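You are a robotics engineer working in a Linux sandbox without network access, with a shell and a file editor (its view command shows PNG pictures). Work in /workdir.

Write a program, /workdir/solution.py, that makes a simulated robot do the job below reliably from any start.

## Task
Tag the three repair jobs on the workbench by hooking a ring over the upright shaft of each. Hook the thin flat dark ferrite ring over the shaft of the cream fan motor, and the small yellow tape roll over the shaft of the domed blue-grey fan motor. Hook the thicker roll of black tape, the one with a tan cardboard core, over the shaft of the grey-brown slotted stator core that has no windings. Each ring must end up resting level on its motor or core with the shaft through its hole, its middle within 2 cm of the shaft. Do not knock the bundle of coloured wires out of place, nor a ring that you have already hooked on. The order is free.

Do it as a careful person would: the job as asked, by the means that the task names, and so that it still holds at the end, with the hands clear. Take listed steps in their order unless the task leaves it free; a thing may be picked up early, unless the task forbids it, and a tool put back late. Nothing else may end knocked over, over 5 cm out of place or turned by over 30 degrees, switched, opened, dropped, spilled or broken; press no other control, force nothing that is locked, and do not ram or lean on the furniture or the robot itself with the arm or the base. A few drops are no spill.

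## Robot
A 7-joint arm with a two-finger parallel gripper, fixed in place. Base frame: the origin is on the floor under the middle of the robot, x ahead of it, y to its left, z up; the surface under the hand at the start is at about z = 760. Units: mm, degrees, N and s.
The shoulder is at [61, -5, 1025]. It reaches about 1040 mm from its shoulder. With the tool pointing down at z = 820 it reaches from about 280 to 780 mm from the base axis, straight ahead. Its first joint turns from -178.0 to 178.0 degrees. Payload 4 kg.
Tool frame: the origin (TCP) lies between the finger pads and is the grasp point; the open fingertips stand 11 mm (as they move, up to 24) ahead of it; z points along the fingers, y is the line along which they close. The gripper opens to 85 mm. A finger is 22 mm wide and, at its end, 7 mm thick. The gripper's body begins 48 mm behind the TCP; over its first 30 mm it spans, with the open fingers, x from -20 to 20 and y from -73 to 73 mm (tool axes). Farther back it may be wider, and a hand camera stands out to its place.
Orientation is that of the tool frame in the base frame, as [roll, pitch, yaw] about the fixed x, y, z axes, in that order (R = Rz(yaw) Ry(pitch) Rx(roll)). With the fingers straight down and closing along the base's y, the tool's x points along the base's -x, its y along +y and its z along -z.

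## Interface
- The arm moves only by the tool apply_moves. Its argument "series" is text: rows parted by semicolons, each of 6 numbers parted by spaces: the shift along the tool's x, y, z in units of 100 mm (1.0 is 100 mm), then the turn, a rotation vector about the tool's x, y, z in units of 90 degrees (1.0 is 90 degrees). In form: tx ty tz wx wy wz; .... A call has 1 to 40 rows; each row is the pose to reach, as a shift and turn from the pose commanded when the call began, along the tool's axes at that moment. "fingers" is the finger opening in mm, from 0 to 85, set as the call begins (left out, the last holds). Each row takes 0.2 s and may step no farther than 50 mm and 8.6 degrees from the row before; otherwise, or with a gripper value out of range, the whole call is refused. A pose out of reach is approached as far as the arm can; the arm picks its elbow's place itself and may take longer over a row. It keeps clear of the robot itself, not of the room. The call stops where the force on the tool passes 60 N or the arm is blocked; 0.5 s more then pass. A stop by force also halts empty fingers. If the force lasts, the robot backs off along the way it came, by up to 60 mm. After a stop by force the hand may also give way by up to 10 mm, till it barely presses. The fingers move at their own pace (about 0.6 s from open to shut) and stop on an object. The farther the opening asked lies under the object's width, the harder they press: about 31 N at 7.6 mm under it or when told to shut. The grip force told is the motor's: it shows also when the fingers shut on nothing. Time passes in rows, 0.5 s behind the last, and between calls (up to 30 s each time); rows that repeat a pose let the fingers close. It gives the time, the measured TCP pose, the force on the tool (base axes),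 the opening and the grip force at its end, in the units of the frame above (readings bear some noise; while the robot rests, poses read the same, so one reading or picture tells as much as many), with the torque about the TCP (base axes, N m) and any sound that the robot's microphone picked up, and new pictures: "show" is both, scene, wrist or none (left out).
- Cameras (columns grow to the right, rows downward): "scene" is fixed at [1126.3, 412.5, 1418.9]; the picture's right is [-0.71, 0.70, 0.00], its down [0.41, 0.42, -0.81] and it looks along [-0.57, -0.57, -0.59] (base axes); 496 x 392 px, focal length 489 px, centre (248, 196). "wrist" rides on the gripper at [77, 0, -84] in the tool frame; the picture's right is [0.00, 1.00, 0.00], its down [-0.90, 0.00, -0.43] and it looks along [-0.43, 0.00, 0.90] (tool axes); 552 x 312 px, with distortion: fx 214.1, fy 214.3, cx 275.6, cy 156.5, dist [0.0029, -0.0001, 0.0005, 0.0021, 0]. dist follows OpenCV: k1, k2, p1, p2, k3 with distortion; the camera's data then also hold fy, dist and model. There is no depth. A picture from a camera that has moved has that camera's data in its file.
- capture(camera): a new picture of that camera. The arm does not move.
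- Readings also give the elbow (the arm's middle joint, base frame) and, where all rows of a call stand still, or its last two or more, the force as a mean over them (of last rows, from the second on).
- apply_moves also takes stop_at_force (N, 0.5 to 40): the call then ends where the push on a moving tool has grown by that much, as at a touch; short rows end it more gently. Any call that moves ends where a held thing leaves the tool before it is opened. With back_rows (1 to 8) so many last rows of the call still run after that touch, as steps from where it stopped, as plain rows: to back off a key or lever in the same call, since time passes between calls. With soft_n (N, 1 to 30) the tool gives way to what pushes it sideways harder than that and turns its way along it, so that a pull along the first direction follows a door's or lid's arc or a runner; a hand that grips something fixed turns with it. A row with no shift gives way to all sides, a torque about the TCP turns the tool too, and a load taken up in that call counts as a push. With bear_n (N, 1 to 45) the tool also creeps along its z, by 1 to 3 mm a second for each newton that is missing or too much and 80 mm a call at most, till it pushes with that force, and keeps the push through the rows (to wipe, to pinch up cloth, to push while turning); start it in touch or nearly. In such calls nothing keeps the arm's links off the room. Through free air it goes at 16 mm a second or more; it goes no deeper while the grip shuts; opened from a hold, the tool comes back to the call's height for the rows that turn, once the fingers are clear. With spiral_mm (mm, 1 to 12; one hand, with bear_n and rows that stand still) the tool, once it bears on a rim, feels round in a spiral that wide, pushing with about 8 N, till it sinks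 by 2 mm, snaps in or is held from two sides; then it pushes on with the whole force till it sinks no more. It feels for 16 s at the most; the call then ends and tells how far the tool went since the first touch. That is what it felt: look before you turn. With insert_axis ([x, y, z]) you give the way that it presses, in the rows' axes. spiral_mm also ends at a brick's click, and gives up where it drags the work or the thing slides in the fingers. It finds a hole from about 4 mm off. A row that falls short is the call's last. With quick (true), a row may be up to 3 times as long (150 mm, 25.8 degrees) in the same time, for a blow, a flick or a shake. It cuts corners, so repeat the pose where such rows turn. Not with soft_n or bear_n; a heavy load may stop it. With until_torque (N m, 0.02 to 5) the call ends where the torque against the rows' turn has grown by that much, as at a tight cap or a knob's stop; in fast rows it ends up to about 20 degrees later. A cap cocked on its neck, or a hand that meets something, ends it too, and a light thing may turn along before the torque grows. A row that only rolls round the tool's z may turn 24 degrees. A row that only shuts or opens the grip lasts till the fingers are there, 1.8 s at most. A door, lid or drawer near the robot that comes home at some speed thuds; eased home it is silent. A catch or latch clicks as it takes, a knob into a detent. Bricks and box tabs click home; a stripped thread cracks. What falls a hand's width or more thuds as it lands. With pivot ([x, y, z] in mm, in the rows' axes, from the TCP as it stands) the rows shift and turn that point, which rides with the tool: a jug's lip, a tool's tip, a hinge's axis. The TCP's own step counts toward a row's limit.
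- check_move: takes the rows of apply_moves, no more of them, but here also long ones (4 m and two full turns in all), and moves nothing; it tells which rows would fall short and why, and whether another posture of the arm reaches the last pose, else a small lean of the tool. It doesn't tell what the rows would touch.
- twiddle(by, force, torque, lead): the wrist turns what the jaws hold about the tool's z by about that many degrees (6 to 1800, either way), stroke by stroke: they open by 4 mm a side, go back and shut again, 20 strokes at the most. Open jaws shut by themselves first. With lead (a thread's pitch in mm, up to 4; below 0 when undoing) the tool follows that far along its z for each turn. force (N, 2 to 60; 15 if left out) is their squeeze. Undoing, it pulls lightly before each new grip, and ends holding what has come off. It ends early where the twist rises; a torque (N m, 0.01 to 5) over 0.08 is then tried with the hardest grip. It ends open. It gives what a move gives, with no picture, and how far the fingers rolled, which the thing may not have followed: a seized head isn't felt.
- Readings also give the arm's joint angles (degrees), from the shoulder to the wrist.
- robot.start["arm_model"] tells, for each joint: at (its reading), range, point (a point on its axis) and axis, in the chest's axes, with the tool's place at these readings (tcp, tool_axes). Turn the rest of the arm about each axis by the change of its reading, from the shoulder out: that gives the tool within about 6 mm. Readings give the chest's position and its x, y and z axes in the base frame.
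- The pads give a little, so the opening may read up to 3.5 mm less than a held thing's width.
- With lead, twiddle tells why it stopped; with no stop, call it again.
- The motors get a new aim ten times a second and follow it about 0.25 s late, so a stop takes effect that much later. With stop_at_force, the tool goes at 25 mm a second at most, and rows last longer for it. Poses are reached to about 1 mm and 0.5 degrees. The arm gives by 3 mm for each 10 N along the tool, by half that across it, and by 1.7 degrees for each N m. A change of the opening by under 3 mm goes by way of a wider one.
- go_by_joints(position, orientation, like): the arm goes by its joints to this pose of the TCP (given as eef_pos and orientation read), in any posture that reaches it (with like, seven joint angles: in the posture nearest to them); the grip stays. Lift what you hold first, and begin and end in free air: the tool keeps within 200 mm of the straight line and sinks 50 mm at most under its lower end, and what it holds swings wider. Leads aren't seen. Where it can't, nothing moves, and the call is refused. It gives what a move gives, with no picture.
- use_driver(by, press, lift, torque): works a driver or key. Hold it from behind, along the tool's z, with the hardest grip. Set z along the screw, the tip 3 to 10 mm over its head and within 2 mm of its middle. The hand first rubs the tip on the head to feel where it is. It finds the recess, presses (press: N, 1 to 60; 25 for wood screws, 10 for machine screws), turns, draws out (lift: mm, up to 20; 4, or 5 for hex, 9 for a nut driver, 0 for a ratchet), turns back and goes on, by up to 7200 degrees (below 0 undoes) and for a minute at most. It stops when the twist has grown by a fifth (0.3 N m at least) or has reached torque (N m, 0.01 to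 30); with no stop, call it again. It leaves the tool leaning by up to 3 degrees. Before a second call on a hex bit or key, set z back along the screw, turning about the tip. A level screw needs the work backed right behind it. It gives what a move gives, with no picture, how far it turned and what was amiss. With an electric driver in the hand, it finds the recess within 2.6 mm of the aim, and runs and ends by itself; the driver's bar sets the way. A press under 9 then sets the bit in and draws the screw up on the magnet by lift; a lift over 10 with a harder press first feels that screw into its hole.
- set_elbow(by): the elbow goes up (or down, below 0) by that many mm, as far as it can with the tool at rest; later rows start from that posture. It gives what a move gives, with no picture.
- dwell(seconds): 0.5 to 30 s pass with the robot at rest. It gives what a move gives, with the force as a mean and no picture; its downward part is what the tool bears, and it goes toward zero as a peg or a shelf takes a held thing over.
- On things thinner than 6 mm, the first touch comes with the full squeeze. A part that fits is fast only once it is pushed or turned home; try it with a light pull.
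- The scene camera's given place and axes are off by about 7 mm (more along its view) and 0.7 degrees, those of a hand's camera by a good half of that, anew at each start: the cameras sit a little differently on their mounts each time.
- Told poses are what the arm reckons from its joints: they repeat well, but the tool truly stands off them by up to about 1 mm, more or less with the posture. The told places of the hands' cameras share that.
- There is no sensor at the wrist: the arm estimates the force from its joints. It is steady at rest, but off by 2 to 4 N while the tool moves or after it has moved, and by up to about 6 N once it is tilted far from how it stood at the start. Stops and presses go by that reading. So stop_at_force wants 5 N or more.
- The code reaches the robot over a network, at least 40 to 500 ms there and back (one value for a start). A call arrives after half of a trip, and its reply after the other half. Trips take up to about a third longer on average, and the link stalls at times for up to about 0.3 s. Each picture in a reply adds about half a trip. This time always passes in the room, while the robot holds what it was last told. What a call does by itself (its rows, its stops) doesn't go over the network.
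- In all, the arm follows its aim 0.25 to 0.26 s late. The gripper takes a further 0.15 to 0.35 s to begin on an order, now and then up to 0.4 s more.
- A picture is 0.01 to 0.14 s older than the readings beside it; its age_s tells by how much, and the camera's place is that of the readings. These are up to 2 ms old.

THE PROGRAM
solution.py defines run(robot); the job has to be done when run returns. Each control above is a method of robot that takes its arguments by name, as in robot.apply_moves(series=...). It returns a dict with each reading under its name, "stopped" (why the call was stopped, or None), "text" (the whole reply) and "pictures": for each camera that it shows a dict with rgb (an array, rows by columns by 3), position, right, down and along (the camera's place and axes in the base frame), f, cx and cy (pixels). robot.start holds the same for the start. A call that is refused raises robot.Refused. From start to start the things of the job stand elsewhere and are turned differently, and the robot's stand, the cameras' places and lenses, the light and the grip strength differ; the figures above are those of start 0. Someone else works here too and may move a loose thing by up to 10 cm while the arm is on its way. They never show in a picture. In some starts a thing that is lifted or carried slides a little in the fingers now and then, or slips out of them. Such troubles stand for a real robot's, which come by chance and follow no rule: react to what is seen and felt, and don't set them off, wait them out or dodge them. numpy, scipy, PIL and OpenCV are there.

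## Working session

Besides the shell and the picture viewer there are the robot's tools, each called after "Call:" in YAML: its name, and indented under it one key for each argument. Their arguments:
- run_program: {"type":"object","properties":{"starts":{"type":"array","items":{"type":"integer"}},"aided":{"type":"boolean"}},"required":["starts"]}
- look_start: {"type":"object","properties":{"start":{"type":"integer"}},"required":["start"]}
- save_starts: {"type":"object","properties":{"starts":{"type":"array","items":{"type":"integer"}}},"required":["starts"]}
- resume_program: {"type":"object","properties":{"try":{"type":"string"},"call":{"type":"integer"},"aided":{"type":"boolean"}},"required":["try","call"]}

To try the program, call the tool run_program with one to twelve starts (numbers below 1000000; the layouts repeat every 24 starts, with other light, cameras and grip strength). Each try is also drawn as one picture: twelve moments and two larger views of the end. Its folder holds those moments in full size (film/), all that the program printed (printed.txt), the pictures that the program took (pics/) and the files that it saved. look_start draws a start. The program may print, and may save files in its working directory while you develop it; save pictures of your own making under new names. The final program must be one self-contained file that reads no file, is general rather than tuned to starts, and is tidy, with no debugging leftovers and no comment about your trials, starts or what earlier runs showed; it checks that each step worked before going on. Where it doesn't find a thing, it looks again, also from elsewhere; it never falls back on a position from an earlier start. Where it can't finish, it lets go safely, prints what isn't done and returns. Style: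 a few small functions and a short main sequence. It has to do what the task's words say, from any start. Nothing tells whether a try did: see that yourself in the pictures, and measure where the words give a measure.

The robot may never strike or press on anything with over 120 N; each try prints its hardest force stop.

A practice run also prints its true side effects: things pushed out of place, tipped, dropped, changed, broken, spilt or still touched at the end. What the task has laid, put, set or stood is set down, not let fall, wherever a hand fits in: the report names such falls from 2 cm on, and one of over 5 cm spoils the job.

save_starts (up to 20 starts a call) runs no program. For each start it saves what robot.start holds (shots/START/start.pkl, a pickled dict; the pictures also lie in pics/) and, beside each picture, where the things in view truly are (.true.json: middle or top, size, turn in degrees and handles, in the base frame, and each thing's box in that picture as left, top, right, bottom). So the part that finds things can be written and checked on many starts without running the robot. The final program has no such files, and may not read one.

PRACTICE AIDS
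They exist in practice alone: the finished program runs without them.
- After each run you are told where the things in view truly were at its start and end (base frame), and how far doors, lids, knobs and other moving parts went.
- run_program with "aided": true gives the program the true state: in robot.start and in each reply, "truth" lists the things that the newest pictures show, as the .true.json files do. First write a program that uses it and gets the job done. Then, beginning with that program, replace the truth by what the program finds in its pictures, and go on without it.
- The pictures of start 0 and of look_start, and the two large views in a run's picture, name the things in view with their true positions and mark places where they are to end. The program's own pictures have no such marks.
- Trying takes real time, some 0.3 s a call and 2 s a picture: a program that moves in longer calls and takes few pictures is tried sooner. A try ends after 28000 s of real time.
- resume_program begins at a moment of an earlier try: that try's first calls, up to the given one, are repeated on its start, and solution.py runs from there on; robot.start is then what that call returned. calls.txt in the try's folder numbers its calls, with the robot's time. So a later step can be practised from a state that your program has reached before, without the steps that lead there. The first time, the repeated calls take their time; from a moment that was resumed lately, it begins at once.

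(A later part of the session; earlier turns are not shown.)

Call:
run_program:
  starts: [51,52,53,54,55,56,57,58,59,60,61,63]

```text
start 51: the program ran to its end; ended at 328 s after 130 calls; force stops 0; side effects: none; picture: runs/025_start51/film.png
truly, at the start (base frame, mm): ferrite ring middle [755.0, 291.0, 767.0], turned 90.0 degrees; cream fan motor middle [778.0, 3.0, 809.0], turned 90.0 degrees; yellow tape roll middle [860.0, 236.0, 788.0], turned 90.0 degrees; grey fan motor middle [752.0, 169.0, 809.0], turned 90.0 degrees; insulating tape middle [611.0, 167.0, 773.0], turned 102.0 degrees; bare stator core middle [590.0, 350.0, 830.0], turned 90.0 degrees; lead wire bundle middle [798.0, 88.0, 816.0], turned 18.0 degrees
truly, at the end (base frame, mm): ferrite ring middle [778.0, 3.0, 869.0], turned 12.0 degrees; cream fan motor middle [778.0, 3.0, 809.0], turned 90.0 degrees; yellow tape roll middle [751.0, 173.0, 871.0], turned 13.0 degrees; grey fan motor middle [752.0, 169.0, 809.0], turned 90.0 degrees; insulating tape middle [589.0, 350.0, 857.0], turned 71.0 degrees; bare stator core middle [590.0, 350.0, 830.0], turned 90.0 degrees; lead wire bundle middle [798.0, 88.0, 816.0], turned 18.0 degrees; cream motor shaft middle [778.0, 3.0, 868.0], turned to 0.0 degrees (shut 0.0, open 360.0); grey motor shaft middle [759.0, 153.0, 870.0], turned to -3.0 degrees (shut 0.0, open 360.0); grey motor cover middle [603.0, 5.0, 778.0], turned 90.0 degrees; white polybag middle [679.0, -150.0, 770.0], its own corners [[739.0, -183.0, 763.0], [724.0, -84.0, 773.0], [609.0, -100.0, 773.0], [637.0, -221.0, 769.0]], 81% lying open; cardboard sheet middle [661.0, 73.0, 762.0], turned 90.0 degrees; trade card middle [863.0, -1.0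, 760.0], turned 174.0 degrees; green motor cover middle [575.0, -125.0, 778.0], turned 90.0 degrees; taped mixer shell middle [970.0, -1.0, 805.0], turned 90.0 degrees; insulating film offcut middle [830.0, 139.0, 760.0], turned 90.0 degrees
truly, parts that move: grey motor shaft turns from 0 (shut) to 360 (open) degrees: 0.1 at the start, -4.1 to 0.1 on the way, -3 at the end; cream motor shaft turns from 0 (shut) to 360 (open) degrees: -0 at the start, -0 to -0 on the way, 0 at the end; green long-nose pliers handle turns from 2 (shut) to -22 (open) degrees: -0 at the start, -0 to -0 on the way, -0 at the end; paper press lever turns from 0 (shut) to 31 (open) degrees: -0 at the start, -0 to -0 on the way, -0 at the end; red wire stripper handle turns from 10 (shut) to -14 (open) degrees: 0 at the start, 0 to 0 on the way, 0 at the end; test board switch turns from 0 (shut) to 44 (open) degrees: -0 at the start, -0 to -0 on the way, -0 at the end
Setback: the fingers missed the black tape roll

start 52: the program ran to its end; ended at 240 s after 93 calls; force stops 0; side effects: none; picture: runs/025_start52/film.png
truly, at the start (base frame, mm): ferrite ring middle [805.0, 41.0, 767.0], turned 90.0 degrees; cream fan motor middle [828.0, -247.0, 809.0], turned 90.0 degrees; yellow tape roll middle [910.0, -14.0, 788.0], turned 90.0 degrees; grey fan motor middle [802.0, -81.0, 809.0], turned 90.0 degrees; insulating tape middle [607.0, -125.0, 772.0], turned 75.0 degrees; bare stator core middle [640.0, 100.0, 830.0], turned 90.0 degrees; lead wire bundle middle [848.0, -162.0, 816.0], turned 18.0 degrees; grey motor cover middle [653.0, -245.0, 778.0], turned 90.0 degrees; green motor cover middle [625.0, -375.0, 778.0], turned 90.0 degrees
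truly, at the end (base frame, mm): ferrite ring middle [828.0, -247.0, 869.0], turned 139.0 degrees; cream fan motor middle [828.0, -247.0, 809.0], turned 90.0 degrees; yellow tape roll middle [800.0, -77.0, 871.0], turned 15.0 degrees; grey fan motor middle [802.0, -81.0, 809.0], turned 90.0 degrees; insulating tape middle [640.0, 99.0, 857.0], turned 146.0 degrees; bare stator core middle [640.0, 100.0, 830.0], turned 90.0 degrees; lead wire bundle middle [849.0, -162.0, 816.0], turned 18.0 degrees; cream motor shaft middle [828.0, -247.0, 868.0], turned to -0.8 degrees (shut 0.0, open 360.0); grey motor shaft middle [810.0, -96.0, 870.0], turned to -1.4 degrees (shut 0.0, open 360.0); grey motor cover middle [653.0, -245.0, 778.0], turned 90.0 degrees; cardboard sheet middle [711.0, -177.0, 762.0], turned 90.0 degrees; white polybag middle [729.0, -400.0, 771.0], its own corners [[788.0, -433.0, 763.0], [774.0, -335.0, 773.0], [660.0, -350.0, 773.0], [687.0, -470.0, 768.0]], 79% lying open; trade card middle [913.0, -251.0, 760.0], turned 174.0 degrees; green motor cover middle [625.0, -375.0, 778.0], turned 90.0 degrees; insulating film offcut middle [880.0, -111.0, 760.0], turned 90.0 degrees; taped mixer shell middle [1020.0, -251.0, 805.0], turned 90.0 degrees
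truly, parts that move: grey motor shaft turns from 0 (shut) to 360 (open) degrees: 0.1 at the start, -1.4 to 0.1 on the way, -1.4 at the end; cream motor shaft turns from 0 (shut) to 360 (open) degrees: -0 at the start, -0.8 to -0 on the way, -0.8 at the end; green long-nose pliers handle turns from 2 (shut) to -22 (open) degrees: -0 at the start, -0 to -0 on the way, -0 at the end; paper press lever turns from 0 (shut) to 31 (open) degrees: -0 at the start, -0 to -0 on the way, -0 at the end; red wire stripper handle turns from 10 (shut) to -14 (open) degrees: 0 at the start, 0 to 0 on the way, 0 at the end; test board switch turns from 0 (shut) to 44 (open) degrees: -0 at the start, -0 to -0 on the way, -0 at the end; fan stand spindle turns from 0 (shut) to 360 (open) degrees: -0 at the start, -0 to -0 on the way, -0 at the end

start 53: the program ran to its end; ended at 317 s after 125 calls; force stops 0; side effects: none; picture: runs/025_start53/film.png
truly, at the start (base frame, mm): ferrite ring middle [755.0, 291.0, 767.0], turned 90.0 degrees; cream fan motor middle [778.0, 3.0, 809.0], turned 90.0 degrees; yellow tape roll middle [860.0, 236.0, 788.0], turned 90.0 degrees; grey fan motor middle [752.0, 169.0, 809.0], turned 90.0 degrees; insulating tape middle [600.0, 234.0, 773.0], turned 98.0 degrees; bare stator core middle [590.0, 350.0, 830.0], turned 90.0 degrees; lead wire bundle middle [798.0, 88.0, 816.0], turned 18.0 degrees
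truly, at the end (base frame, mm): ferrite ring middle [778.0, 3.0, 869.0], turned 15.0 degrees; cream fan motor middle [778.0, 3.0, 809.0], turned 90.0 degrees; yellow tape roll middle [751.0, 173.0, 871.0], turned 18.0 degrees; grey fan motor middle [752.0, 169.0, 809.0], turned 90.0 degrees; insulating tape middle [590.0, 350.0, 857.0], turned 107.0 degrees; bare stator core middle [590.0, 350.0, 830.0], turned 90.0 degrees; lead wire bundle middle [798.0, 88.0, 816.0], turned 18.0 degrees; cream motor shaft middle [778.0, 3.0, 868.0], turned to 0.1 degrees (shut 0.0, open 360.0); grey motor shaft middle [760.0, 154.0, 870.0], turned to 1.2 degrees (shut 0.0, open 360.0); grey motor cover middle [603.0, 5.0, 778.0], turned 90.0 degrees; white polybag middle [679.0, -150.0, 770.0], its own corners [[739.0, -183.0, 763.0], [724.0, -84.0, 773.0], [609.0, -100.0, 773.0], [637.0, -221.0, 769.0]], 80% lying open; cardboard sheet middle [661.0, 73.0, 762.0], turned 90.0 degrees; trade card middle [863.0, -1.0, 760.0], turned 174.0 degrees; green motor cover middle [575.0, -125.0, 778.0], turned 90.0 degrees; taped mixer shell middle [970.0, -1.0, 805.0], turned 90.0 degrees; insulating film offcut middle [830.0, 139.0, 760.0], turned 90.0 degrees
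truly, parts that move: grey motor shaft turns from 0 (shut) to 360 (open) degrees: 0.1 at the start, 0.1 to 1.2 on the way, 1.2 at the end; cream motor shaft turns from 0 (shut) to 360 (open) degrees: -0 at the start, -0 to 0.1 on the way, 0.1 at the end; green long-nose pliers handle turns from 2 (shut) to -22 (open) degrees: -0 at the start, -0 to -0 on the way, -0 at the end; paper press lever turns from 0 (shut) to 31 (open) degrees: -0 at the start, -0 to -0 on the way, -0 at the end; red wire stripper handle turns from 10 (shut) to -14 (open) degrees: 0 at the start, 0 to 0 on the way, 0 at the end; test board switch turns from 0 (shut) to 44 (open) degrees: -0 at the start, -0 to -0 on the way, -0 at the end
Setback: the black tape roll has moved

start 54: the program ran to its end; ended at 316 s after 117 calls; force stops 0; side effects: none; picture: runs/025_start54/film.png
truly, at the start (base frame, mm): ferrite ring middle [805.0, 40.0, 767.0], turned 90.0 degrees; cream fan motor middle [828.0, -247.0, 809.0], turned 90.0 degrees; yellow tape roll middle [910.0, -14.0, 788.0], turned 90.0 degrees; grey fan motor middle [802.0, -81.0, 809.0], turned 90.0 degrees; insulating tape middle [619.0, -27.0, 772.0], turned -173.0 degrees; bare stator core middle [640.0, 100.0, 830.0], turned 90.0 degrees; lead wire bundle middle [848.0, -162.0, 816.0], turned 18.0 degrees; grey motor cover middle [653.0, -245.0, 778.0], turned 90.0 degrees; wooden stator holder middle [640.0, 100.0, 788.0], turned 90.0 degrees; grey motor shaft middle [810.0, -96.0, 870.0], turned to 0.1 degrees (shut 0.0, open 360.0)
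truly, at the end (base frame, mm): ferrite ring middle [828.0, -247.0, 869.0], turned 138.0 degrees; cream fan motor middle [828.0, -247.0, 809.0], turned 90.0 degrees; yellow tape roll middle [801.0, -77.0, 871.0], turned 15.0 degrees; grey fan motor middle [802.0, -81.0, 809.0], turned 90.0 degrees; insulating tape middle [640.0, 100.0, 857.0], turned 101.0 degrees; bare stator core middle [640.0, 100.0, 830.0], turned 90.0 degrees; lead wire bundle middle [849.0, -162.0, 816.0], turned 18.0 degrees; cream motor shaft middle [828.0, -247.0, 868.0], turned to -0.3 degrees (shut 0.0, open 360.0); grey motor shaft middle [809.0, -97.0, 870.0], turned to -1.7 degrees (shut 0.0, open 360.0); grey motor cover middle [653.0, -245.0, 778.0], turned 90.0 degrees; cardboard sheet middle [711.0, -177.0, 762.0], turned 90.0 degrees; white polybag middle [729.0, -401.0, 770.0], its own corners [[789.0, -434.0, 763.0], [774.0, -334.0, 773.0], [659.0, -350.0, 773.0], [687.0, -471.0, 769.0]], 80% lying open; trade card middle [913.0, -252.0, 760.0], turned 174.0 degrees; green motor cover middle [625.0, -375.0, 778.0], turned 90.0 degrees; insulating film offcut middle [880.0, -111.0, 760.0], turned 90.0 degrees; taped mixer shell middle [1020.0, -251.0, 805.0], turned 90.0 degrees
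truly, parts that move: grey motor shaft turns from 0 (shut) to 360 (open) degrees: 0.1 at the start, -1.7 to 0.2 on the way, -1.7 at the end; cream motor shaft turns from 0 (shut) to 360 (open) degrees: -0 at the start, -0.3 to -0 on the way, -0.3 at the end; green long-nose pliers handle turns from 2 (shut) to -22 (open) degrees: -0 at the start, -0 to -0 on the way, -0 at the end; paper press lever turns from 0 (shut) to 31 (open) degrees: -0 at the start, -0 to -0 on the way, -0 at the end; red wire stripper handle turns from 10 (shut) to -14 (open) degrees: 0 at the start, 0 to 0 on the way, 0 at the end; test board switch turns from 0 (shut) to 44 (open) degrees: -0 at the start, -0 to -0 on the way, -0 at the end; fan stand spindle turns from 0 (shut) to 360 (open) degrees: -0 at the start, -0 to -0 on the way, -0 at the end
Setback: the fingers missed the black tape roll

start 55: the program ran to its end; ended at 444 s after 160 calls; force stops 0; side effects: none; picture: runs/025_start55/film.png
truly, at the start (base frame, mm): ferrite ring middle [755.0, 291.0, 767.0], turned 90.0 degrees; cream fan motor middle [778.0, 3.0, 809.0], turned 90.0 degrees; yellow tape roll middle [860.0, 236.0, 788.0], turned 90.0 degrees; grey fan motor middle [752.0, 169.0, 809.0], turned 90.0 degrees; insulating tape middle [588.0, 247.0, 772.0], turned -99.0 degrees; bare stator core middle [590.0, 350.0, 830.0], turned 90.0 degrees; lead wire bundle middle [798.0, 88.0, 816.0], turned 18.0 degrees
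truly, at the end (base frame, mm): ferrite ring middle [778.0, 3.0, 869.0], turned 10.0 degrees; cream fan motor middle [778.0, 3.0, 809.0], turned 90.0 degrees; yellow tape roll middle [750.0, 173.0, 871.0], turned 7.0 degrees; grey fan motor middle [752.0, 170.0, 809.0], turned 90.0 degrees; insulating tape middle [589.0, 350.0, 857.0], turned -121.0 degrees; bare stator core middle [590.0, 350.0, 830.0], turned 90.0 degrees; lead wire bundle middle [798.0, 89.0, 816.0], turned 18.0 degrees; cream motor shaft middle [778.0, 3.0, 868.0], turned to -0.2 degrees (shut 0.0, open 360.0); grey motor shaft middle [761.0, 155.0, 870.0], turned to 3.7 degrees (shut 0.0, open 360.0); grey motor cover middle [603.0, 5.0, 778.0], turned 90.0 degrees; white polybag middle [679.0, -150.0, 770.0], its own corners [[739.0, -183.0, 763.0], [724.0, -84.0, 773.0], [609.0, -100.0, 773.0], [637.0, -221.0, 769.0]], 80% lying open; cardboard sheet middle [661.0, 73.0, 762.0], turned 90.0 degrees; trade card middle [863.0, -1.0, 760.0], turned 174.0 degrees; green motor cover middle [575.0, -125.0, 778.0], turned 90.0 degrees; taped mixer shell middle [970.0, -1.0, 805.0], turned 90.0 degrees; insulating film offcut middle [830.0, 139.0, 760.0], turned 90.0 degrees
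truly, parts that move: grey motor shaft turns from 0 (shut) to 360 (open) degrees: 0.1 at the start, 0.1 to 3.8 on the way, 3.7 at the end; cream motor shaft turns from 0 (shut) to 360 (open) degrees: -0 at the start, -0.2 to -0 on the way, -0.2 at the end; green long-nose pliers handle turns from 2 (shut) to -22 (open) degrees: -0 at the start, -0 to -0 on the way, -0 at the end; paper press lever turns from 0 (shut) to 31 (open) degrees: -0 at the start, -0 to -0 on the way, -0 at the end; red wire stripper handle turns from 10 (shut) to -14 (open) degrees: 0 at the start, 0 to 0 on the way, 0 at the end; fan stand spindle turns from 0 (shut) to 360 (open) degrees: -0 at the start, -0 to -0 on the way, -0 at the end; test board switch turns from 0 (shut) to 44 (open) degrees: -0 at the start, -0 to -0 on the way, -0 at the end
Setback: the ferrite ring is nowhere to be seen

start 56: the program ran to its end; ended at 431 s after 149 calls; force stops 0; side effects: none; picture: runs/025_start56/film.png
truly, at the start (base frame, mm): ferrite ring middle [755.0, 291.0, 767.0], turned 90.0 degrees; cream fan motor middle [778.0, 3.0, 809.0], turned 90.0 degrees; yellow tape roll middle [860.0, 236.0, 788.0], turned 90.0 degrees; grey fan motor middle [752.0, 169.0, 809.0], turned 90.0 degrees; insulating tape middle [568.0, 219.0, 772.0], turned -163.0 degrees; bare stator core middle [590.0, 350.0, 830.0], turned 90.0 degrees; lead wire bundle middle [798.0, 88.0, 816.0], turned 18.0 degrees; wooden stator holder middle [590.0, 350.0, 788.0], turned 90.0 degrees; grey motor cover middle [603.0, 5.0, 778.0], turned 90.0 degrees; grey motor shaft middle [760.0, 154.0, 870.0], turned to 0.1 degrees (shut 0.0, open 360.0); cardboard sheet middle [661.0, 73.0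, 762.0], turned 90.0 degrees
truly, at the end (base frame, mm): ferrite ring middle [778.0, 3.0, 869.0], turned 11.0 degrees; cream fan motor middle [778.0, 3.0, 809.0], turned 90.0 degrees; yellow tape roll middle [751.0, 173.0, 871.0], turned 17.0 degrees; grey fan motor middle [752.0, 169.0, 809.0], turned 90.0 degrees; insulating tape middle [590.0, 350.0, 857.0], turned -161.0 degrees; bare stator core middle [590.0, 350.0, 830.0], turned 90.0 degrees; lead wire bundle middle [798.0, 88.0, 816.0], turned 18.0 degrees; cream motor shaft middle [778.0, 3.0, 868.0], turned to -0.4 degrees (shut 0.0, open 360.0); grey motor shaft middle [760.0, 154.0, 870.0], turned to 0.2 degrees (shut 0.0, open 360.0); grey motor cover middle [603.0, 5.0, 778.0], turned 90.0 degrees; white polybag middle [679.0, -150.0, 770.0], its own corners [[739.0, -184.0, 763.0], [724.0, -83.0, 773.0], [609.0, -100.0, 773.0], [636.0, -221.0, 770.0]], 81% lying open; cardboard sheet middle [661.0, 73.0, 762.0], turned 90.0 degrees; trade card middle [863.0, -1.0, 760.0], turned 174.0 degrees; green motor cover middle [575.0, -125.0, 778.0], turned 90.0 degrees; taped mixer shell middle [970.0, -1.0, 805.0], turned 90.0 degrees; insulating film offcut middle [830.0, 139.0, 760.0], turned 90.0 degrees
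truly, parts that move: grey motor shaft turns from 0 (shut) to 360 (open) degrees: 0.1 at the start, 0.1 to 0.3 on the way, 0.2 at the end; cream motor shaft turns from 0 (shut) to 360 (open) degrees: -0 at the start, -0.4 to -0 on the way, -0.4 at the end; green long-nose pliers handle turns from 2 (shut) to -22 (open) degrees: -0 at the start, -0 to -0 on the way, 0 at the end; paper press lever turns from 0 (shut) to 31 (open) degrees: -0 at the start, -0 to -0 on the way, -0 at the end; red wire stripper handle turns from 10 (shut) to -14 (open) degrees: 0 at the start, 0 to 0 on the way, 0 at the end; test board switch turns from 0 (shut) to 44 (open) degrees: -0 at the start, -0 to -0 on the way, -0 at the end; fan stand spindle turns from 0 (shut) to 360 (open) degrees: -0 at the start, -0 to -0 on the way, -0 at the end
Setback: stopped in row 10: the held thing left the tool; the commanded pose is now the measured one
Setback: stopped in row 9: the held thing left the tool; the commanded pose is now the measured one

start 57: the program ran to its end; ended at 323 s after 123 calls; force stops 0; side effects: none; picture: runs/025_start57/film.png
truly, at the start (base frame, mm): ferrite ring middle [755.0, 291.0, 767.0], turned 90.0 degrees; cream fan motor middle [778.0, 3.0, 809.0], turned 90.0 degrees; yellow tape roll middle [860.0, 236.0, 788.0], turned 90.0 degrees; grey fan motor middle [752.0, 169.0, 809.0], turned 90.0 degrees; insulating tape middle [590.0, 238.0, 772.0], turned 66.0 degrees; bare stator core middle [590.0, 350.0, 830.0], turned 90.0 degrees; lead wire bundle middle [798.0, 88.0, 816.0], turned 18.0 degrees; green motor cover middle [575.0, -125.0, 778.0], turned 90.0 degrees
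truly, at the end (base frame, mm): ferrite ring middle [778.0, 3.0, 869.0], turned 13.0 degrees; cream fan motor middle [778.0, 3.0, 809.0], turned 90.0 degrees; yellow tape roll middle [750.0, 173.0, 871.0], turned 16.0 degrees; grey fan motor middle [752.0, 169.0, 809.0], turned 90.0 degrees; insulating tape middle [590.0, 350.0, 857.0], turned 49.0 degrees; bare stator core middle [590.0, 350.0, 830.0], turned 90.0 degrees; lead wire bundle middle [798.0, 88.0, 816.0], turned 18.0 degrees; cream motor shaft middle [778.0, 3.0, 868.0], turned to 0.0 degrees (shut 0.0, open 360.0); grey motor shaft middle [760.0, 154.0, 870.0], turned to -0.5 degrees (shut 0.0, open 360.0); grey motor cover middle [603.0, 5.0, 778.0], turned 90.0 degrees; white polybag middle [679.0, -150.0, 771.0], its own corners [[738.0, -182.0, 763.0], [724.0, -85.0, 773.0], [611.0, -100.0, 773.0], [637.0, -220.0, 768.0]], 78% lying open; cardboard sheet middle [661.0, 73.0, 762.0], turned 90.0 degrees; trade card middle [863.0, -1.0, 760.0], turned 174.0 degrees; green motor cover middle [575.0, -125.0, 778.0], turned 90.0 degrees; taped mixer shell middle [970.0, -1.0, 805.0], turned 90.0 degrees; insulating film offcut middle [830.0, 139.0, 760.0], turned 90.0 degrees
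truly, parts that move: grey motor shaft turns from 0 (shut) to 360 (open) degrees: 0.1 at the start, -0.5 to 0.2 on the way, -0.5 at the end; cream motor shaft turns from 0 (shut) to 360 (open) degrees: -0 at the start, -0 to -0 on the way, 0 at the end; green long-nose pliers handle turns from 2 (shut) to -22 (open) degrees: -0 at the start, -0 to 1 on the way, 1 at the end; paper press lever turns from 0 (shut) to 31 (open) degrees: -0 at the start, -0 to -0 on the way, -0 at the end; red wire stripper handle turns from 10 (shut) to -14 (open) degrees: 0 at the start, 0 to 0 on the way, 0 at the end; test board switch turns from 0 (shut) to 44 (open) degrees: -0 at the start, -0 to -0 on the way, -0 at the end; fan stand spindle turns from 0 (shut) to 360 (open) degrees: -0 at the start, -0 to -0 on the way, -0 at the end
Setback: the fingers met something over the ferrite ring

start 58: the program ran to its end; ended at 363 s after 137 calls; force stops 0; side effects: none; picture: runs/025_start58/film.png
truly, at the start (base frame, mm): ferrite ring middle [755.0, -109.0, 767.0], turned 90.0 degrees; cream fan motor middle [778.0, -397.0, 809.0], turned 90.0 degrees; yellow tape roll middle [860.0, -164.0, 788.0], turned 90.0 degrees; grey fan motor middle [752.0, -231.0, 809.0], turned 90.0 degrees; insulating tape middle [589.0, -202.0, 772.0], turned -112.0 degrees; bare stator core middle [590.0, -50.0, 830.0], turned 90.0 degrees; lead wire bundle middle [798.0, -312.0, 816.0], turned 18.0 degrees; test board switch middle [521.0, 245.0, 816.0], turned to -0.0 degrees (shut 0.0, open 44.0); clear light bulb middle [520.0, 345.0, 871.0], turned 90.0 degrees; blue screw tray middle [505.0, 135.0, 771.0], turned 90.0 degrees
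truly, at the end (base frame, mm): ferrite ring middle [778.0, -397.0, 869.0], turned 145.0 degrees; cream fan motor middle [778.0, -397.0, 809.0], turned 90.0 degrees; yellow tape roll middle [750.0, -227.0, 871.0], turned 34.0 degrees; grey fan motor middle [752.0, -231.0, 809.0], turned 90.0 degrees; insulating tape middle [590.0, -50.0, 857.0], turned -81.0 degrees; bare stator core middle [590.0, -50.0, 830.0], turned 90.0 degrees; lead wire bundle middle [799.0, -312.0, 816.0], turned 18.0 degrees; cream motor shaft middle [778.0, -397.0, 868.0], turned to -0.1 degrees (shut 0.0, open 360.0); grey motor shaft middle [760.0, -246.0, 870.0], turned to -0.8 degrees (shut 0.0, open 360.0); grey motor cover middle [603.0, -395.0, 778.0], turned 90.0 degrees; cardboard sheet middle [661.0, -327.0, 762.0], turned 90.0 degrees; white polybag middle [679.0, -550.0, 770.0], its own corners [[739.0, -583.0, 763.0], [724.0, -484.0, 773.0], [610.0, -500.0, 773.0], [637.0, -621.0, 768.0]], 80% lying open; trade card middle [863.0, -401.0, 760.0], turned 174.0 degrees; green motor cover middle [575.0, -525.0, 778.0], turned 90.0 degrees; insulating film offcut middle [830.0, -261.0, 760.0], turned 90.0 degrees; taped mixer shell middle [970.0, -401.0, 805.0], turned 90.0 degrees
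truly, parts that move: test board switch turns from 0 (shut) to 44 (open) degrees: -0 at the start, -0 to -0 on the way, -0 at the end; grey motor shaft turns from 0 (shut) to 360 (open) degrees: 0.1 at the start, -0.8 to 0.1 on the way, -0.8 at the end; cream motor shaft turns from 0 (shut) to 360 (open) degrees: -0 at the start, -0.1 to -0 on the way, -0.1 at the end; green long-nose pliers handle turns from 2 (shut) to -22 (open) degrees: -0 at the start, -0.1 to -0 on the way, -0.1 at the end; paper press lever turns from 0 (shut) to 31 (open) degrees: -0 at the start, -0 to -0 on the way, -0 at the end; red wire stripper handle turns from 10 (shut) to -14 (open) degrees: 0 at the start, 0 to 0 on the way, 0 at the end; fan stand spindle turns from 0 (shut) to 360 (open) degrees: -0 at the start, -0 to -0 on the way, -0 at the end
Setback: stopped in row 2: the held thing left the tool; the commanded pose is now the measured one
Setback: stopped in row 1: the held thing left the tool; the commanded pose is now the measured one

start 59: the program ran to its end; ended at 238 s after 93 calls; force stops 0; side effects: none; picture: runs/025_start59/film.png
truly, at the start (base frame, mm): ferrite ring middle [755.0, -110.0, 767.0], turned 90.0 degrees; cream fan motor middle [778.0, -397.0, 809.0], turned 90.0 degrees; yellow tape roll middle [860.0, -164.0, 788.0], turned 90.0 degrees; grey fan motor middle [752.0, -231.0, 809.0], turned 90.0 degrees; insulating tape middle [588.0, -247.0, 773.0], turned 132.0 degrees; bare stator core middle [590.0, -50.0, 830.0], turned 90.0 degrees; lead wire bundle middle [798.0, -312.0, 816.0], turned 18.0 degrees; clear light bulb middle [520.0, 345.0, 871.0], turned 90.0 degrees; test board switch middle [521.0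, 245.0, 816.0], turned to -0.0 degrees (shut 0.0, open 44.0); blue screw tray middle [505.0, 135.0, 771.0], turned 90.0 degrees
truly, at the end (base frame, mm): ferrite ring middle [778.0, -397.0, 869.0], turned 136.0 degrees; cream fan motor middle [778.0, -397.0, 809.0], turned 90.0 degrees; yellow tape roll middle [750.0, -228.0, 871.0], turned 3.0 degrees; grey fan motor middle [752.0, -231.0, 809.0], turned 90.0 degrees; insulating tape middle [589.0, -50.0, 857.0], turned 166.0 degrees; bare stator core middle [590.0, -50.0, 830.0], turned 90.0 degrees; lead wire bundle middle [799.0, -312.0, 816.0], turned 18.0 degrees; cream motor shaft middle [778.0, -397.0, 868.0], turned to -0.0 degrees (shut 0.0, open 360.0); grey motor shaft middle [761.0, -246.0, 870.0], turned to 4.0 degrees (shut 0.0, open 360.0); grey motor cover middle [603.0, -395.0, 778.0], turned 90.0 degrees; cardboard sheet middle [661.0, -327.0, 762.0], turned 90.0 degrees; white polybag middle [679.0, -551.0, 770.0], its own corners [[739.0, -584.0, 763.0], [724.0, -484.0, 773.0], [609.0, -500.0, 773.0], [637.0, -621.0, 769.0]], 81% lying open; trade card middle [863.0, -402.0, 760.0], turned 174.0 degrees; green motor cover middle [575.0, -525.0, 778.0], turned 90.0 degrees; insulating film offcut middle [830.0, -261.0, 760.0], turned 90.0 degrees; taped mixer shell middle [970.0, -401.0, 805.0], turned 90.0 degrees
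truly, parts that move: test board switch turns from 0 (shut) to 44 (open) degrees: -0 at the start, -0 to -0 on the way, -0 at the end; grey motor shaft turns from 0 (shut) to 360 (open) degrees: 0.1 at the start, 0.1 to 4 on the way, 4 at the end; cream motor shaft turns from 0 (shut) to 360 (open) degrees: -0 at the start, -0 to -0 on the way, -0 at the end; green long-nose pliers handle turns from 2 (shut) to -22 (open) degrees: -0 at the start, -0 to -0 on the way, -0 at the end; fan stand spindle turns from 0 (shut) to 360 (open) degrees: -0 at the start, -0 to -0 on the way, -0 at the end; paper press lever turns from 0 (shut) to 31 (open) degrees: -0 at the start, -0 to -0 on the way, -0 at the end; red wire stripper handle turns from 10 (shut) to -14 (open) degrees: 0 at the start, 0 to 0 on the way, 0 at the end

start 60: the program ran to its end; ended at 273 s after 106 calls; force stops 0; side effects: none; picture: runs/025_start60/film.png
truly, at the start (base frame, mm): ferrite ring middle [755.0, 291.0, 767.0], turned 90.0 degrees; cream fan motor middle [778.0, 3.0, 809.0], turned 90.0 degrees; yellow tape roll middle [860.0, 236.0, 788.0], turned 90.0 degrees; grey fan motor middle [752.0, 169.0, 809.0], turned 90.0 degrees; insulating tape middle [603.0, 243.0, 773.0], turned 83.0 degrees; bare stator core middle [590.0, 350.0, 830.0], turned 90.0 degrees; lead wire bundle middle [798.0, 88.0, 816.0], turned 18.0 degrees
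truly, at the end (base frame, mm): ferrite ring middle [778.0, 3.0, 869.0], turned 15.0 degrees; cream fan motor middle [778.0, 3.0, 809.0], turned 90.0 degrees; yellow tape roll middle [750.0, 173.0, 871.0], turned 18.0 degrees; grey fan motor middle [752.0, 169.0, 809.0], turned 90.0 degrees; insulating tape middle [589.0, 350.0, 857.0], turned 12.0 degrees; bare stator core middle [590.0, 350.0, 830.0], turned 90.0 degrees; lead wire bundle middle [799.0, 88.0, 816.0], turned 19.0 degrees; cream motor shaft middle [778.0, 3.0, 868.0], turned to 0.2 degrees (shut 0.0, open 360.0); grey motor shaft middle [760.0, 154.0, 870.0], turned to 1.2 degrees (shut 0.0, open 360.0); grey motor cover middle [603.0, 5.0, 778.0], turned 90.0 degrees; white polybag middle [679.0, -150.0, 770.0], its own corners [[740.0, -184.0, 763.0], [725.0, -83.0, 772.0], [609.0, -100.0, 773.0], [636.0, -221.0, 770.0]], 81% lying open; cardboard sheet middle [661.0, 73.0, 762.0], turned 90.0 degrees; trade card middle [863.0, -1.0, 760.0], turned 174.0 degrees; green motor cover middle [575.0, -125.0, 778.0], turned 90.0 degrees; taped mixer shell middle [970.0, -1.0, 805.0], turned 90.0 degrees; insulating film offcut middle [830.0, 139.0, 760.0], turned 90.0 degrees
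truly, parts that move: grey motor shaft turns from 0 (shut) to 360 (open) degrees: 0.1 at the start, 0.1 to 1.8 on the way, 1.2 at the end; cream motor shaft turns from 0 (shut) to 360 (open) degrees: -0 at the start, -0 to 0.2 on the way, 0.2 at the end; green long-nose pliers handle turns from 2 (shut) to -22 (open) degrees: -0 at the start, -0.1 to -0 on the way, -0.1 at the end; paper press lever turns from 0 (shut) to 31 (open) degrees: -0 at the start, -0 to -0 on the way, -0 at the end; red wire stripper handle turns from 10 (shut) to -14 (open) degrees: 0 at the start, 0 to 0 on the way, 0 at the end; test board switch turns from 0 (shut) to 44 (open) degrees: -0 at the start, -0 to -0 on the way, -0 at the end; fan stand spindle turns from 0 (shut) to 360 (open) degrees: -0 at the start, -0 to -0 on the way, -0 at the end

start 61: the program ran to its end; ended at 234 s after 93 calls; force stops 0; side effects: none; picture: runs/025_start61/film.png
truly, at the start (base frame, mm): ferrite ring middle [755.0, 241.0, 767.0], turned 90.0 degrees; cream fan motor middle [778.0, -47.0, 809.0], turned 90.0 degrees; yellow tape roll middle [860.0, 186.0, 788.0], turned 90.0 degrees; grey fan motor middle [752.0, 119.0, 809.0], turned 90.0 degrees; insulating tape middle [564.0, 105.0, 772.0], turned -38.0 degrees; bare stator core middle [590.0, 300.0, 830.0], turned 90.0 degrees; lead wire bundle middle [798.0, 38.0, 816.0], turned 18.0 degrees; grey motor cover middle [603.0, -45.0, 778.0], turned 90.0 degrees; grey motor shaft middle [760.0, 104.0, 870.0], turned to 0.1 degrees (shut 0.0, open 360.0); cardboard sheet middle [661.0, 23.0, 762.0], turned 90.0 degrees; green motor cover middle [575.0, -175.0, 778.0], turned 90.0 degrees; cream motor shaft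 middle [778.0, -47.0, 868.0], turned to -0.0 degrees (shut 0.0, open 360.0); wooden stator holder middle [590.0, 300.0, 788.0], turned 90.0 degrees
truly, at the end (base frame, mm): ferrite ring middle [778.0, -47.0, 869.0], turned -3.0 degrees; cream fan motor middle [778.0, -47.0, 809.0], turned 90.0 degrees; yellow tape roll middle [751.0, 123.0, 871.0], turned 17.0 degrees; grey fan motor middle [752.0, 119.0, 809.0], turned 90.0 degrees; insulating tape middle [589.0, 300.0, 857.0], turned -20.0 degrees; bare stator core middle [590.0, 300.0, 830.0], turned 90.0 degrees; lead wire bundle middle [798.0, 38.0, 816.0], turned 18.0 degrees; cream motor shaft middle [778.0, -47.0, 868.0], turned to 0.2 degrees (shut 0.0, open 360.0); grey motor shaft middle [760.0, 104.0, 870.0], turned to -0.0 degrees (shut 0.0, open 360.0); grey motor cover middle [603.0, -45.0, 778.0], turned 90.0 degrees; white polybag middle [679.0, -200.0, 771.0], its own corners [[738.0, -232.0, 763.0], [724.0, -135.0, 773.0], [611.0, -150.0, 773.0], [637.0, -270.0, 768.0]], 78% lying open; cardboard sheet middle [661.0, 23.0, 762.0], turned 90.0 degrees; trade card middle [863.0, -51.0, 760.0], turned 174.0 degrees; green motor cover middle [575.0, -175.0, 778.0], turned 90.0 degrees; insulating film offcut middle [830.0, 89.0, 760.0], turned 90.0 degrees; taped mixer shell middle [970.0, -51.0, 805.0], turned 90.0 degrees
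truly, parts that move: grey motor shaft turns from 0 (shut) to 360 (open) degrees: 0.1 at the start, -0 to 0.1 on the way, -0 at the end; cream motor shaft turns from 0 (shut) to 360 (open) degrees: -0 at the start, -0 to 0.2 on the way, 0.2 at the end; green long-nose pliers handle turns from 2 (shut) to -22 (open) degrees: -0 at the start, -0 to -0 on the way, 0 at the end; paper press lever turns from 0 (shut) to 31 (open) degrees: -0 at the start, -0 to -0 on the way, -0 at the end; red wire stripper handle turns from 10 (shut) to -14 (open) degrees: 0 at the start, 0 to 0 on the way, 0 at the end; test board switch turns from 0 (shut) to 44 (open) degrees: -0 at the start, -0 to -0 on the way, -0 at the end; fan stand spindle turns from 0 (shut) to 360 (open) degrees: -0 at the start, -0 to -0 on the way, -0 at the end

start 63: the program ran to its end; ended at 254 s after 93 calls; force stops 0; side effects: none; picture: runs/025_start63/film.png
truly, at the start (base frame, mm): ferrite ring middle [755.0, -109.0, 767.0], turned 90.0 degrees; cream fan motor middle [778.0, -397.0, 809.0], turned 90.0 degrees; yellow tape roll middle [860.0, -164.0, 788.0], turned 90.0 degrees; grey fan motor middle [752.0, -231.0, 809.0], turned 90.0 degrees; insulating tape middle [617.0, -172.0, 773.0], turned 161.0 degrees; bare stator core middle [590.0, -50.0, 830.0], turned 90.0 degrees; lead wire bundle middle [798.0, -312.0, 816.0], turned 18.0 degrees; wooden stator holder middle [590.0, -50.0, 788.0], turned 90.0 degrees; grey motor shaft middle [760.0, -246.0, 870.0], turned to 0.1 degrees (shut 0.0, open 360.0); grey motor cover middle [603.0, -395.0, 778.0], turned 90.0 degrees; cardboard sheet middle [661.0, -327.0, 762.0], turned 90.0 degrees
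truly, at the end (base frame, mm): ferrite ring middle [778.0, -397.0, 869.0], turned 140.0 degrees; cream fan motor middle [778.0, -397.0, 809.0], turned 90.0 degrees; yellow tape roll middle [751.0, -227.0, 871.0], turned -1.0 degrees; grey fan motor middle [752.0, -231.0, 809.0], turned 90.0 degrees; insulating tape middle [590.0, -50.0, 857.0], turned -176.0 degrees; bare stator core middle [590.0, -50.0, 830.0], turned 90.0 degrees; lead wire bundle middle [799.0, -312.0, 816.0], turned 18.0 degrees; cream motor shaft middle [778.0, -397.0, 868.0], turned to -0.5 degrees (shut 0.0, open 360.0); grey motor shaft middle [760.0, -246.0, 870.0], turned to 0.2 degrees (shut 0.0, open 360.0); grey motor cover middle [603.0, -395.0, 778.0], turned 90.0 degrees; cardboard sheet middle [661.0, -327.0, 762.0], turned 90.0 degrees; white polybag middle [679.0, -550.0, 771.0], its own corners [[738.0, -582.0, 763.0], [724.0, -485.0, 773.0], [611.0, -500.0, 773.0], [638.0, -620.0, 768.0]], 78% lying open; trade card middle [863.0, -401.0, 760.0], turned 174.0 degrees; green motor cover middle [575.0, -525.0, 778.0], turned 90.0 degrees; insulating film offcut middle [830.0, -261.0, 760.0], turned 90.0 degrees; taped mixer shell middle [970.0, -401.0, 805.0], turned 90.0 degrees
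truly, parts that move: grey motor shaft turns from 0 (shut) to 360 (open) degrees: 0.1 at the start, -0.7 to 0.2 on the way, 0.2 at the end; cream motor shaft turns from 0 (shut) to 360 (open) degrees: -0 at the start, -0.5 to -0 on the way, -0.5 at the end; green long-nose pliers handle turns from 2 (shut) to -22 (open) degrees: -0 at the start, -0 to -0 on the way, -0 at the end; paper press lever turns from 0 (shut) to 31 (open) degrees: -0 at the start, -0 to -0 on the way, -0 at the end; red wire stripper handle turns from 10 (shut) to -14 (open) degrees: 0 at the start, 0 to 0 on the way, 0 at the end; fan stand spindle turns from 0 (shut) to 360 (open) degrees: -0 at the start, -0 to -0 on the way, -0 at the end; test board switch turns from 0 (shut) to 44 (open) degrees: -0 at the start, -0 to -0 on the way, -0 at the end
```

```bash
cd /workdir; cmp solution.py dev/final_v16.py && echo same; ls; ls runs | tail -20; ls runs/025_start55 runs/025_start55/pics; cat runs/025_start55/printed.txt; cat runs/025_start55/calls.txt | cut -c1-200 | head -80
```

```text
same
dev
dump.py
pics
runs
shots
solution.py
start0
v
024_start44
024_start45
024_start46
024_start47
024_start48
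024_start49
024_start50
024_start62
025_start51
025_start52
025_start53
025_start54
025_start55
025_start56
025_start57
025_start58
025_start59
025_start60
025_start61
025_start63
runs/025_start55:
calls.txt
film
film.png
pics
printed.txt
solution.py

runs/025_start55/pics:
000_scene.json
000_scene.png
000_wrist.json
000_wrist.png
003_wrist.json
003_wrist.png
004_wrist.json
004_wrist.png
005_wrist.json
005_wrist.png
007_wrist.json
007_wrist.png
008_wrist.json
008_wrist.png
010_wrist.json
010_wrist.png
011_wrist.json
011_wrist.png
012_wrist.json
012_wrist.png
014_wrist.json
014_wrist.png
015_wrist.json
015_wrist.png
016_wrist.json
016_wrist.png
017_wrist.json
017_wrist.png
019_wrist.json
019_wrist.png
021_wrist.json
021_wrist.png
022_wrist.json
022_wrist.png
024_wrist.json
024_wrist.png
025_wrist.json
025_wrist.png
027_wrist.json
027_wrist.png
028_wrist.json
028_wrist.png
030_wrist.json
030_wrist.png
032_wrist.json
032_wrist.png
033_wrist.json
033_wrist.png
035_wrist.json
035_wrist.png
036_wrist.json
036_wrist.png
038_wrist.json
038_wrist.png
039_wrist.json
039_wrist.png
040_wrist.json
040_wrist.png
042_wrist.json
042_wrist.png
043_wrist.json
043_wrist.png
045_wrist.json
045_wrist.png
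046_wrist.json
046_wrist.png
048_wrist.json
048_wrist.png
049_wrist.json
049_wrist.png
050_wrist.json
050_wrist.png
052_wrist.json
052_wrist.png
053_wrist.json
053_wrist.png
054_wrist.json
054_wrist.png
056_wrist.json
056_wrist.png
057_wrist.json
057_wrist.png
058_wrist.json
058_wrist.png
060_wrist.json
060_wrist.png
061_wrist.json
061_wrist.png
065_wrist.json
065_wrist.png
066_wrist.json
066_wrist.png
068_wrist.json
068_wrist.png
069_wrist.json
069_wrist.png
070_wrist.json
070_wrist.png
071_wrist.json
071_wrist.png
073_wrist.json
073_wrist.png
074_wrist.json
074_wrist.png
075_wrist.json
075_wrist.png
076_wrist.json
076_wrist.png
079_wrist.json
079_wrist.png
088_wrist.json
088_wrist.png
099_wrist.json
099_wrist.png
100_wrist.json
100_wrist.png
101_wrist.json
101_wrist.png
102_wrist.json
102_wrist.png
103_wrist.json
103_wrist.png
105_wrist.json
105_wrist.png
106_wrist.json
106_wrist.png
107_wrist.json
107_wrist.png
108_wrist.json
108_wrist.png
109_wrist.json
109_wrist.png
111_wrist.json
111_wrist.png
112_wrist.json
112_wrist.png
114_wrist.json
114_wrist.png
123_wrist.json
123_wrist.png
129_wrist.json
129_wrist.png
130_wrist.json
130_wrist.png
131_wrist.json
131_wrist.png
133_wrist.json
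133_wrist.png
134_wrist.json
134_wrist.png
135_wrist.json
135_wrist.png
136_wrist.json
136_wrist.png
137_wrist.json
137_wrist.png
138_wrist.json
138_wrist.png
139_wrist.json
139_wrist.png
140_wrist.json
140_wrist.png
141_wrist.json
141_wrist.png
143_wrist.json
143_wrist.png
144_wrist.json
144_wrist.png
145_wrist.json
145_wrist.png
146_wrist.json
146_wrist.png
147_wrist.json
147_wrist.png
149_wrist.json
149_wrist.png
150_wrist.json
150_wrist.png
151_wrist.json
151_wrist.png
152_wrist.json
152_wrist.png
153_wrist.json
153_wrist.png
154_wrist.json
154_wrist.png
155_wrist.json
155_wrist.png
156_wrist.json
156_wrist.png
159_wrist.json
159_wrist.png
167_wrist.json
167_wrist.png
168_wrist.json
168_wrist.png
169_wrist.json
169_wrist.png
170_wrist.json
170_wrist.png
171_wrist.json
171_wrist.png
174_wrist.json
174_wrist.png
182_wrist.json
182_wrist.png
188_wrist.json
188_wrist.png
189_wrist.json
189_wrist.png
190_wrist.json
190_wrist.png
191_wrist.json
191_wrist.png
192_wrist.json
192_wrist.png
193_wrist.json
193_wrist.png
195_wrist.json
195_wrist.png
196_wrist.json
196_wrist.png
Setback: the ferrite ring is nowhere to be seen
1 9.0 s go_by_joints
2 10.9 s apply_moves
3 13.7 s apply_moves
4 17.3 s apply_moves
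5 19.9 s apply_moves
6 23.3 s apply_moves
7 26.3 s apply_moves
8 28.3 s apply_moves
9 39.6 s apply_moves
10 41.2 s apply_moves
11 43.0 s apply_moves
12 44.5 s apply_moves
13 46.3 s apply_moves
14 54.7 s apply_moves
15 57.5 s apply_moves
16 61.1 s apply_moves
17 63.6 s apply_moves
18 67.2 s apply_moves
19 70.3 s apply_moves
20 72.3 s apply_moves
21 78.6 s apply_moves
22 81.3 s apply_moves
23 84.9 s apply_moves
24 87.5 s apply_moves
25 90.9 s apply_moves
26 93.9 s apply_moves
27 95.9 s apply_moves
28 104.0 s apply_moves
29 106.8 s apply_moves
30 110.2 s apply_moves
31 112.8 s apply_moves
32 116.2 s apply_moves
33 119.2 s apply_moves
34 121.2 s apply_moves
35 129.1 s apply_moves
36 131.9 s apply_moves
37 135.3 s apply_moves
38 137.9 s apply_moves
39 141.5 s apply_moves
40 144.5 s apply_moves
41 146.5 s apply_moves
42 153.4 s apply_moves
43 155.2 s apply_moves
44 157.5 s apply_moves
45 160.0 s go_by_joints
46 162.3 s apply_moves
47 163.8 s apply_moves
48 165.6 s apply_moves
49 167.2 s apply_moves
50 169.0 s apply_moves
51 176.9 s apply_moves
52 178.6 s apply_moves
53 180.4 s apply_moves
54 182.0 s apply_moves
55 183.8 s apply_moves
56 191.2 s apply_moves
57 192.9 s apply_moves
58 194.8 s apply_moves
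59 198.0 s apply_moves
60 200.3 s apply_moves
61 201.4 s apply_moves
62 203.5 s apply_moves
63 206.0 s apply_moves
64 209.6 s apply_moves
65 210.9 s apply_moves
66 212.2 s apply_moves
67 216.1 s apply_moves
68 217.2 s apply_moves
69 219.4 s apply_moves
70 220.5 s apply_moves
71 222.4 s apply_moves
72 224.5 s apply_moves
73 226.0 s apply_moves
74 229.7 s apply_moves
75 231.5 s apply_moves
76 234.6 s apply_moves
77 236.2 s apply_moves
78 238.0 s apply_moves
79 239.6 s apply_moves
80 241.4 s apply_moves
```

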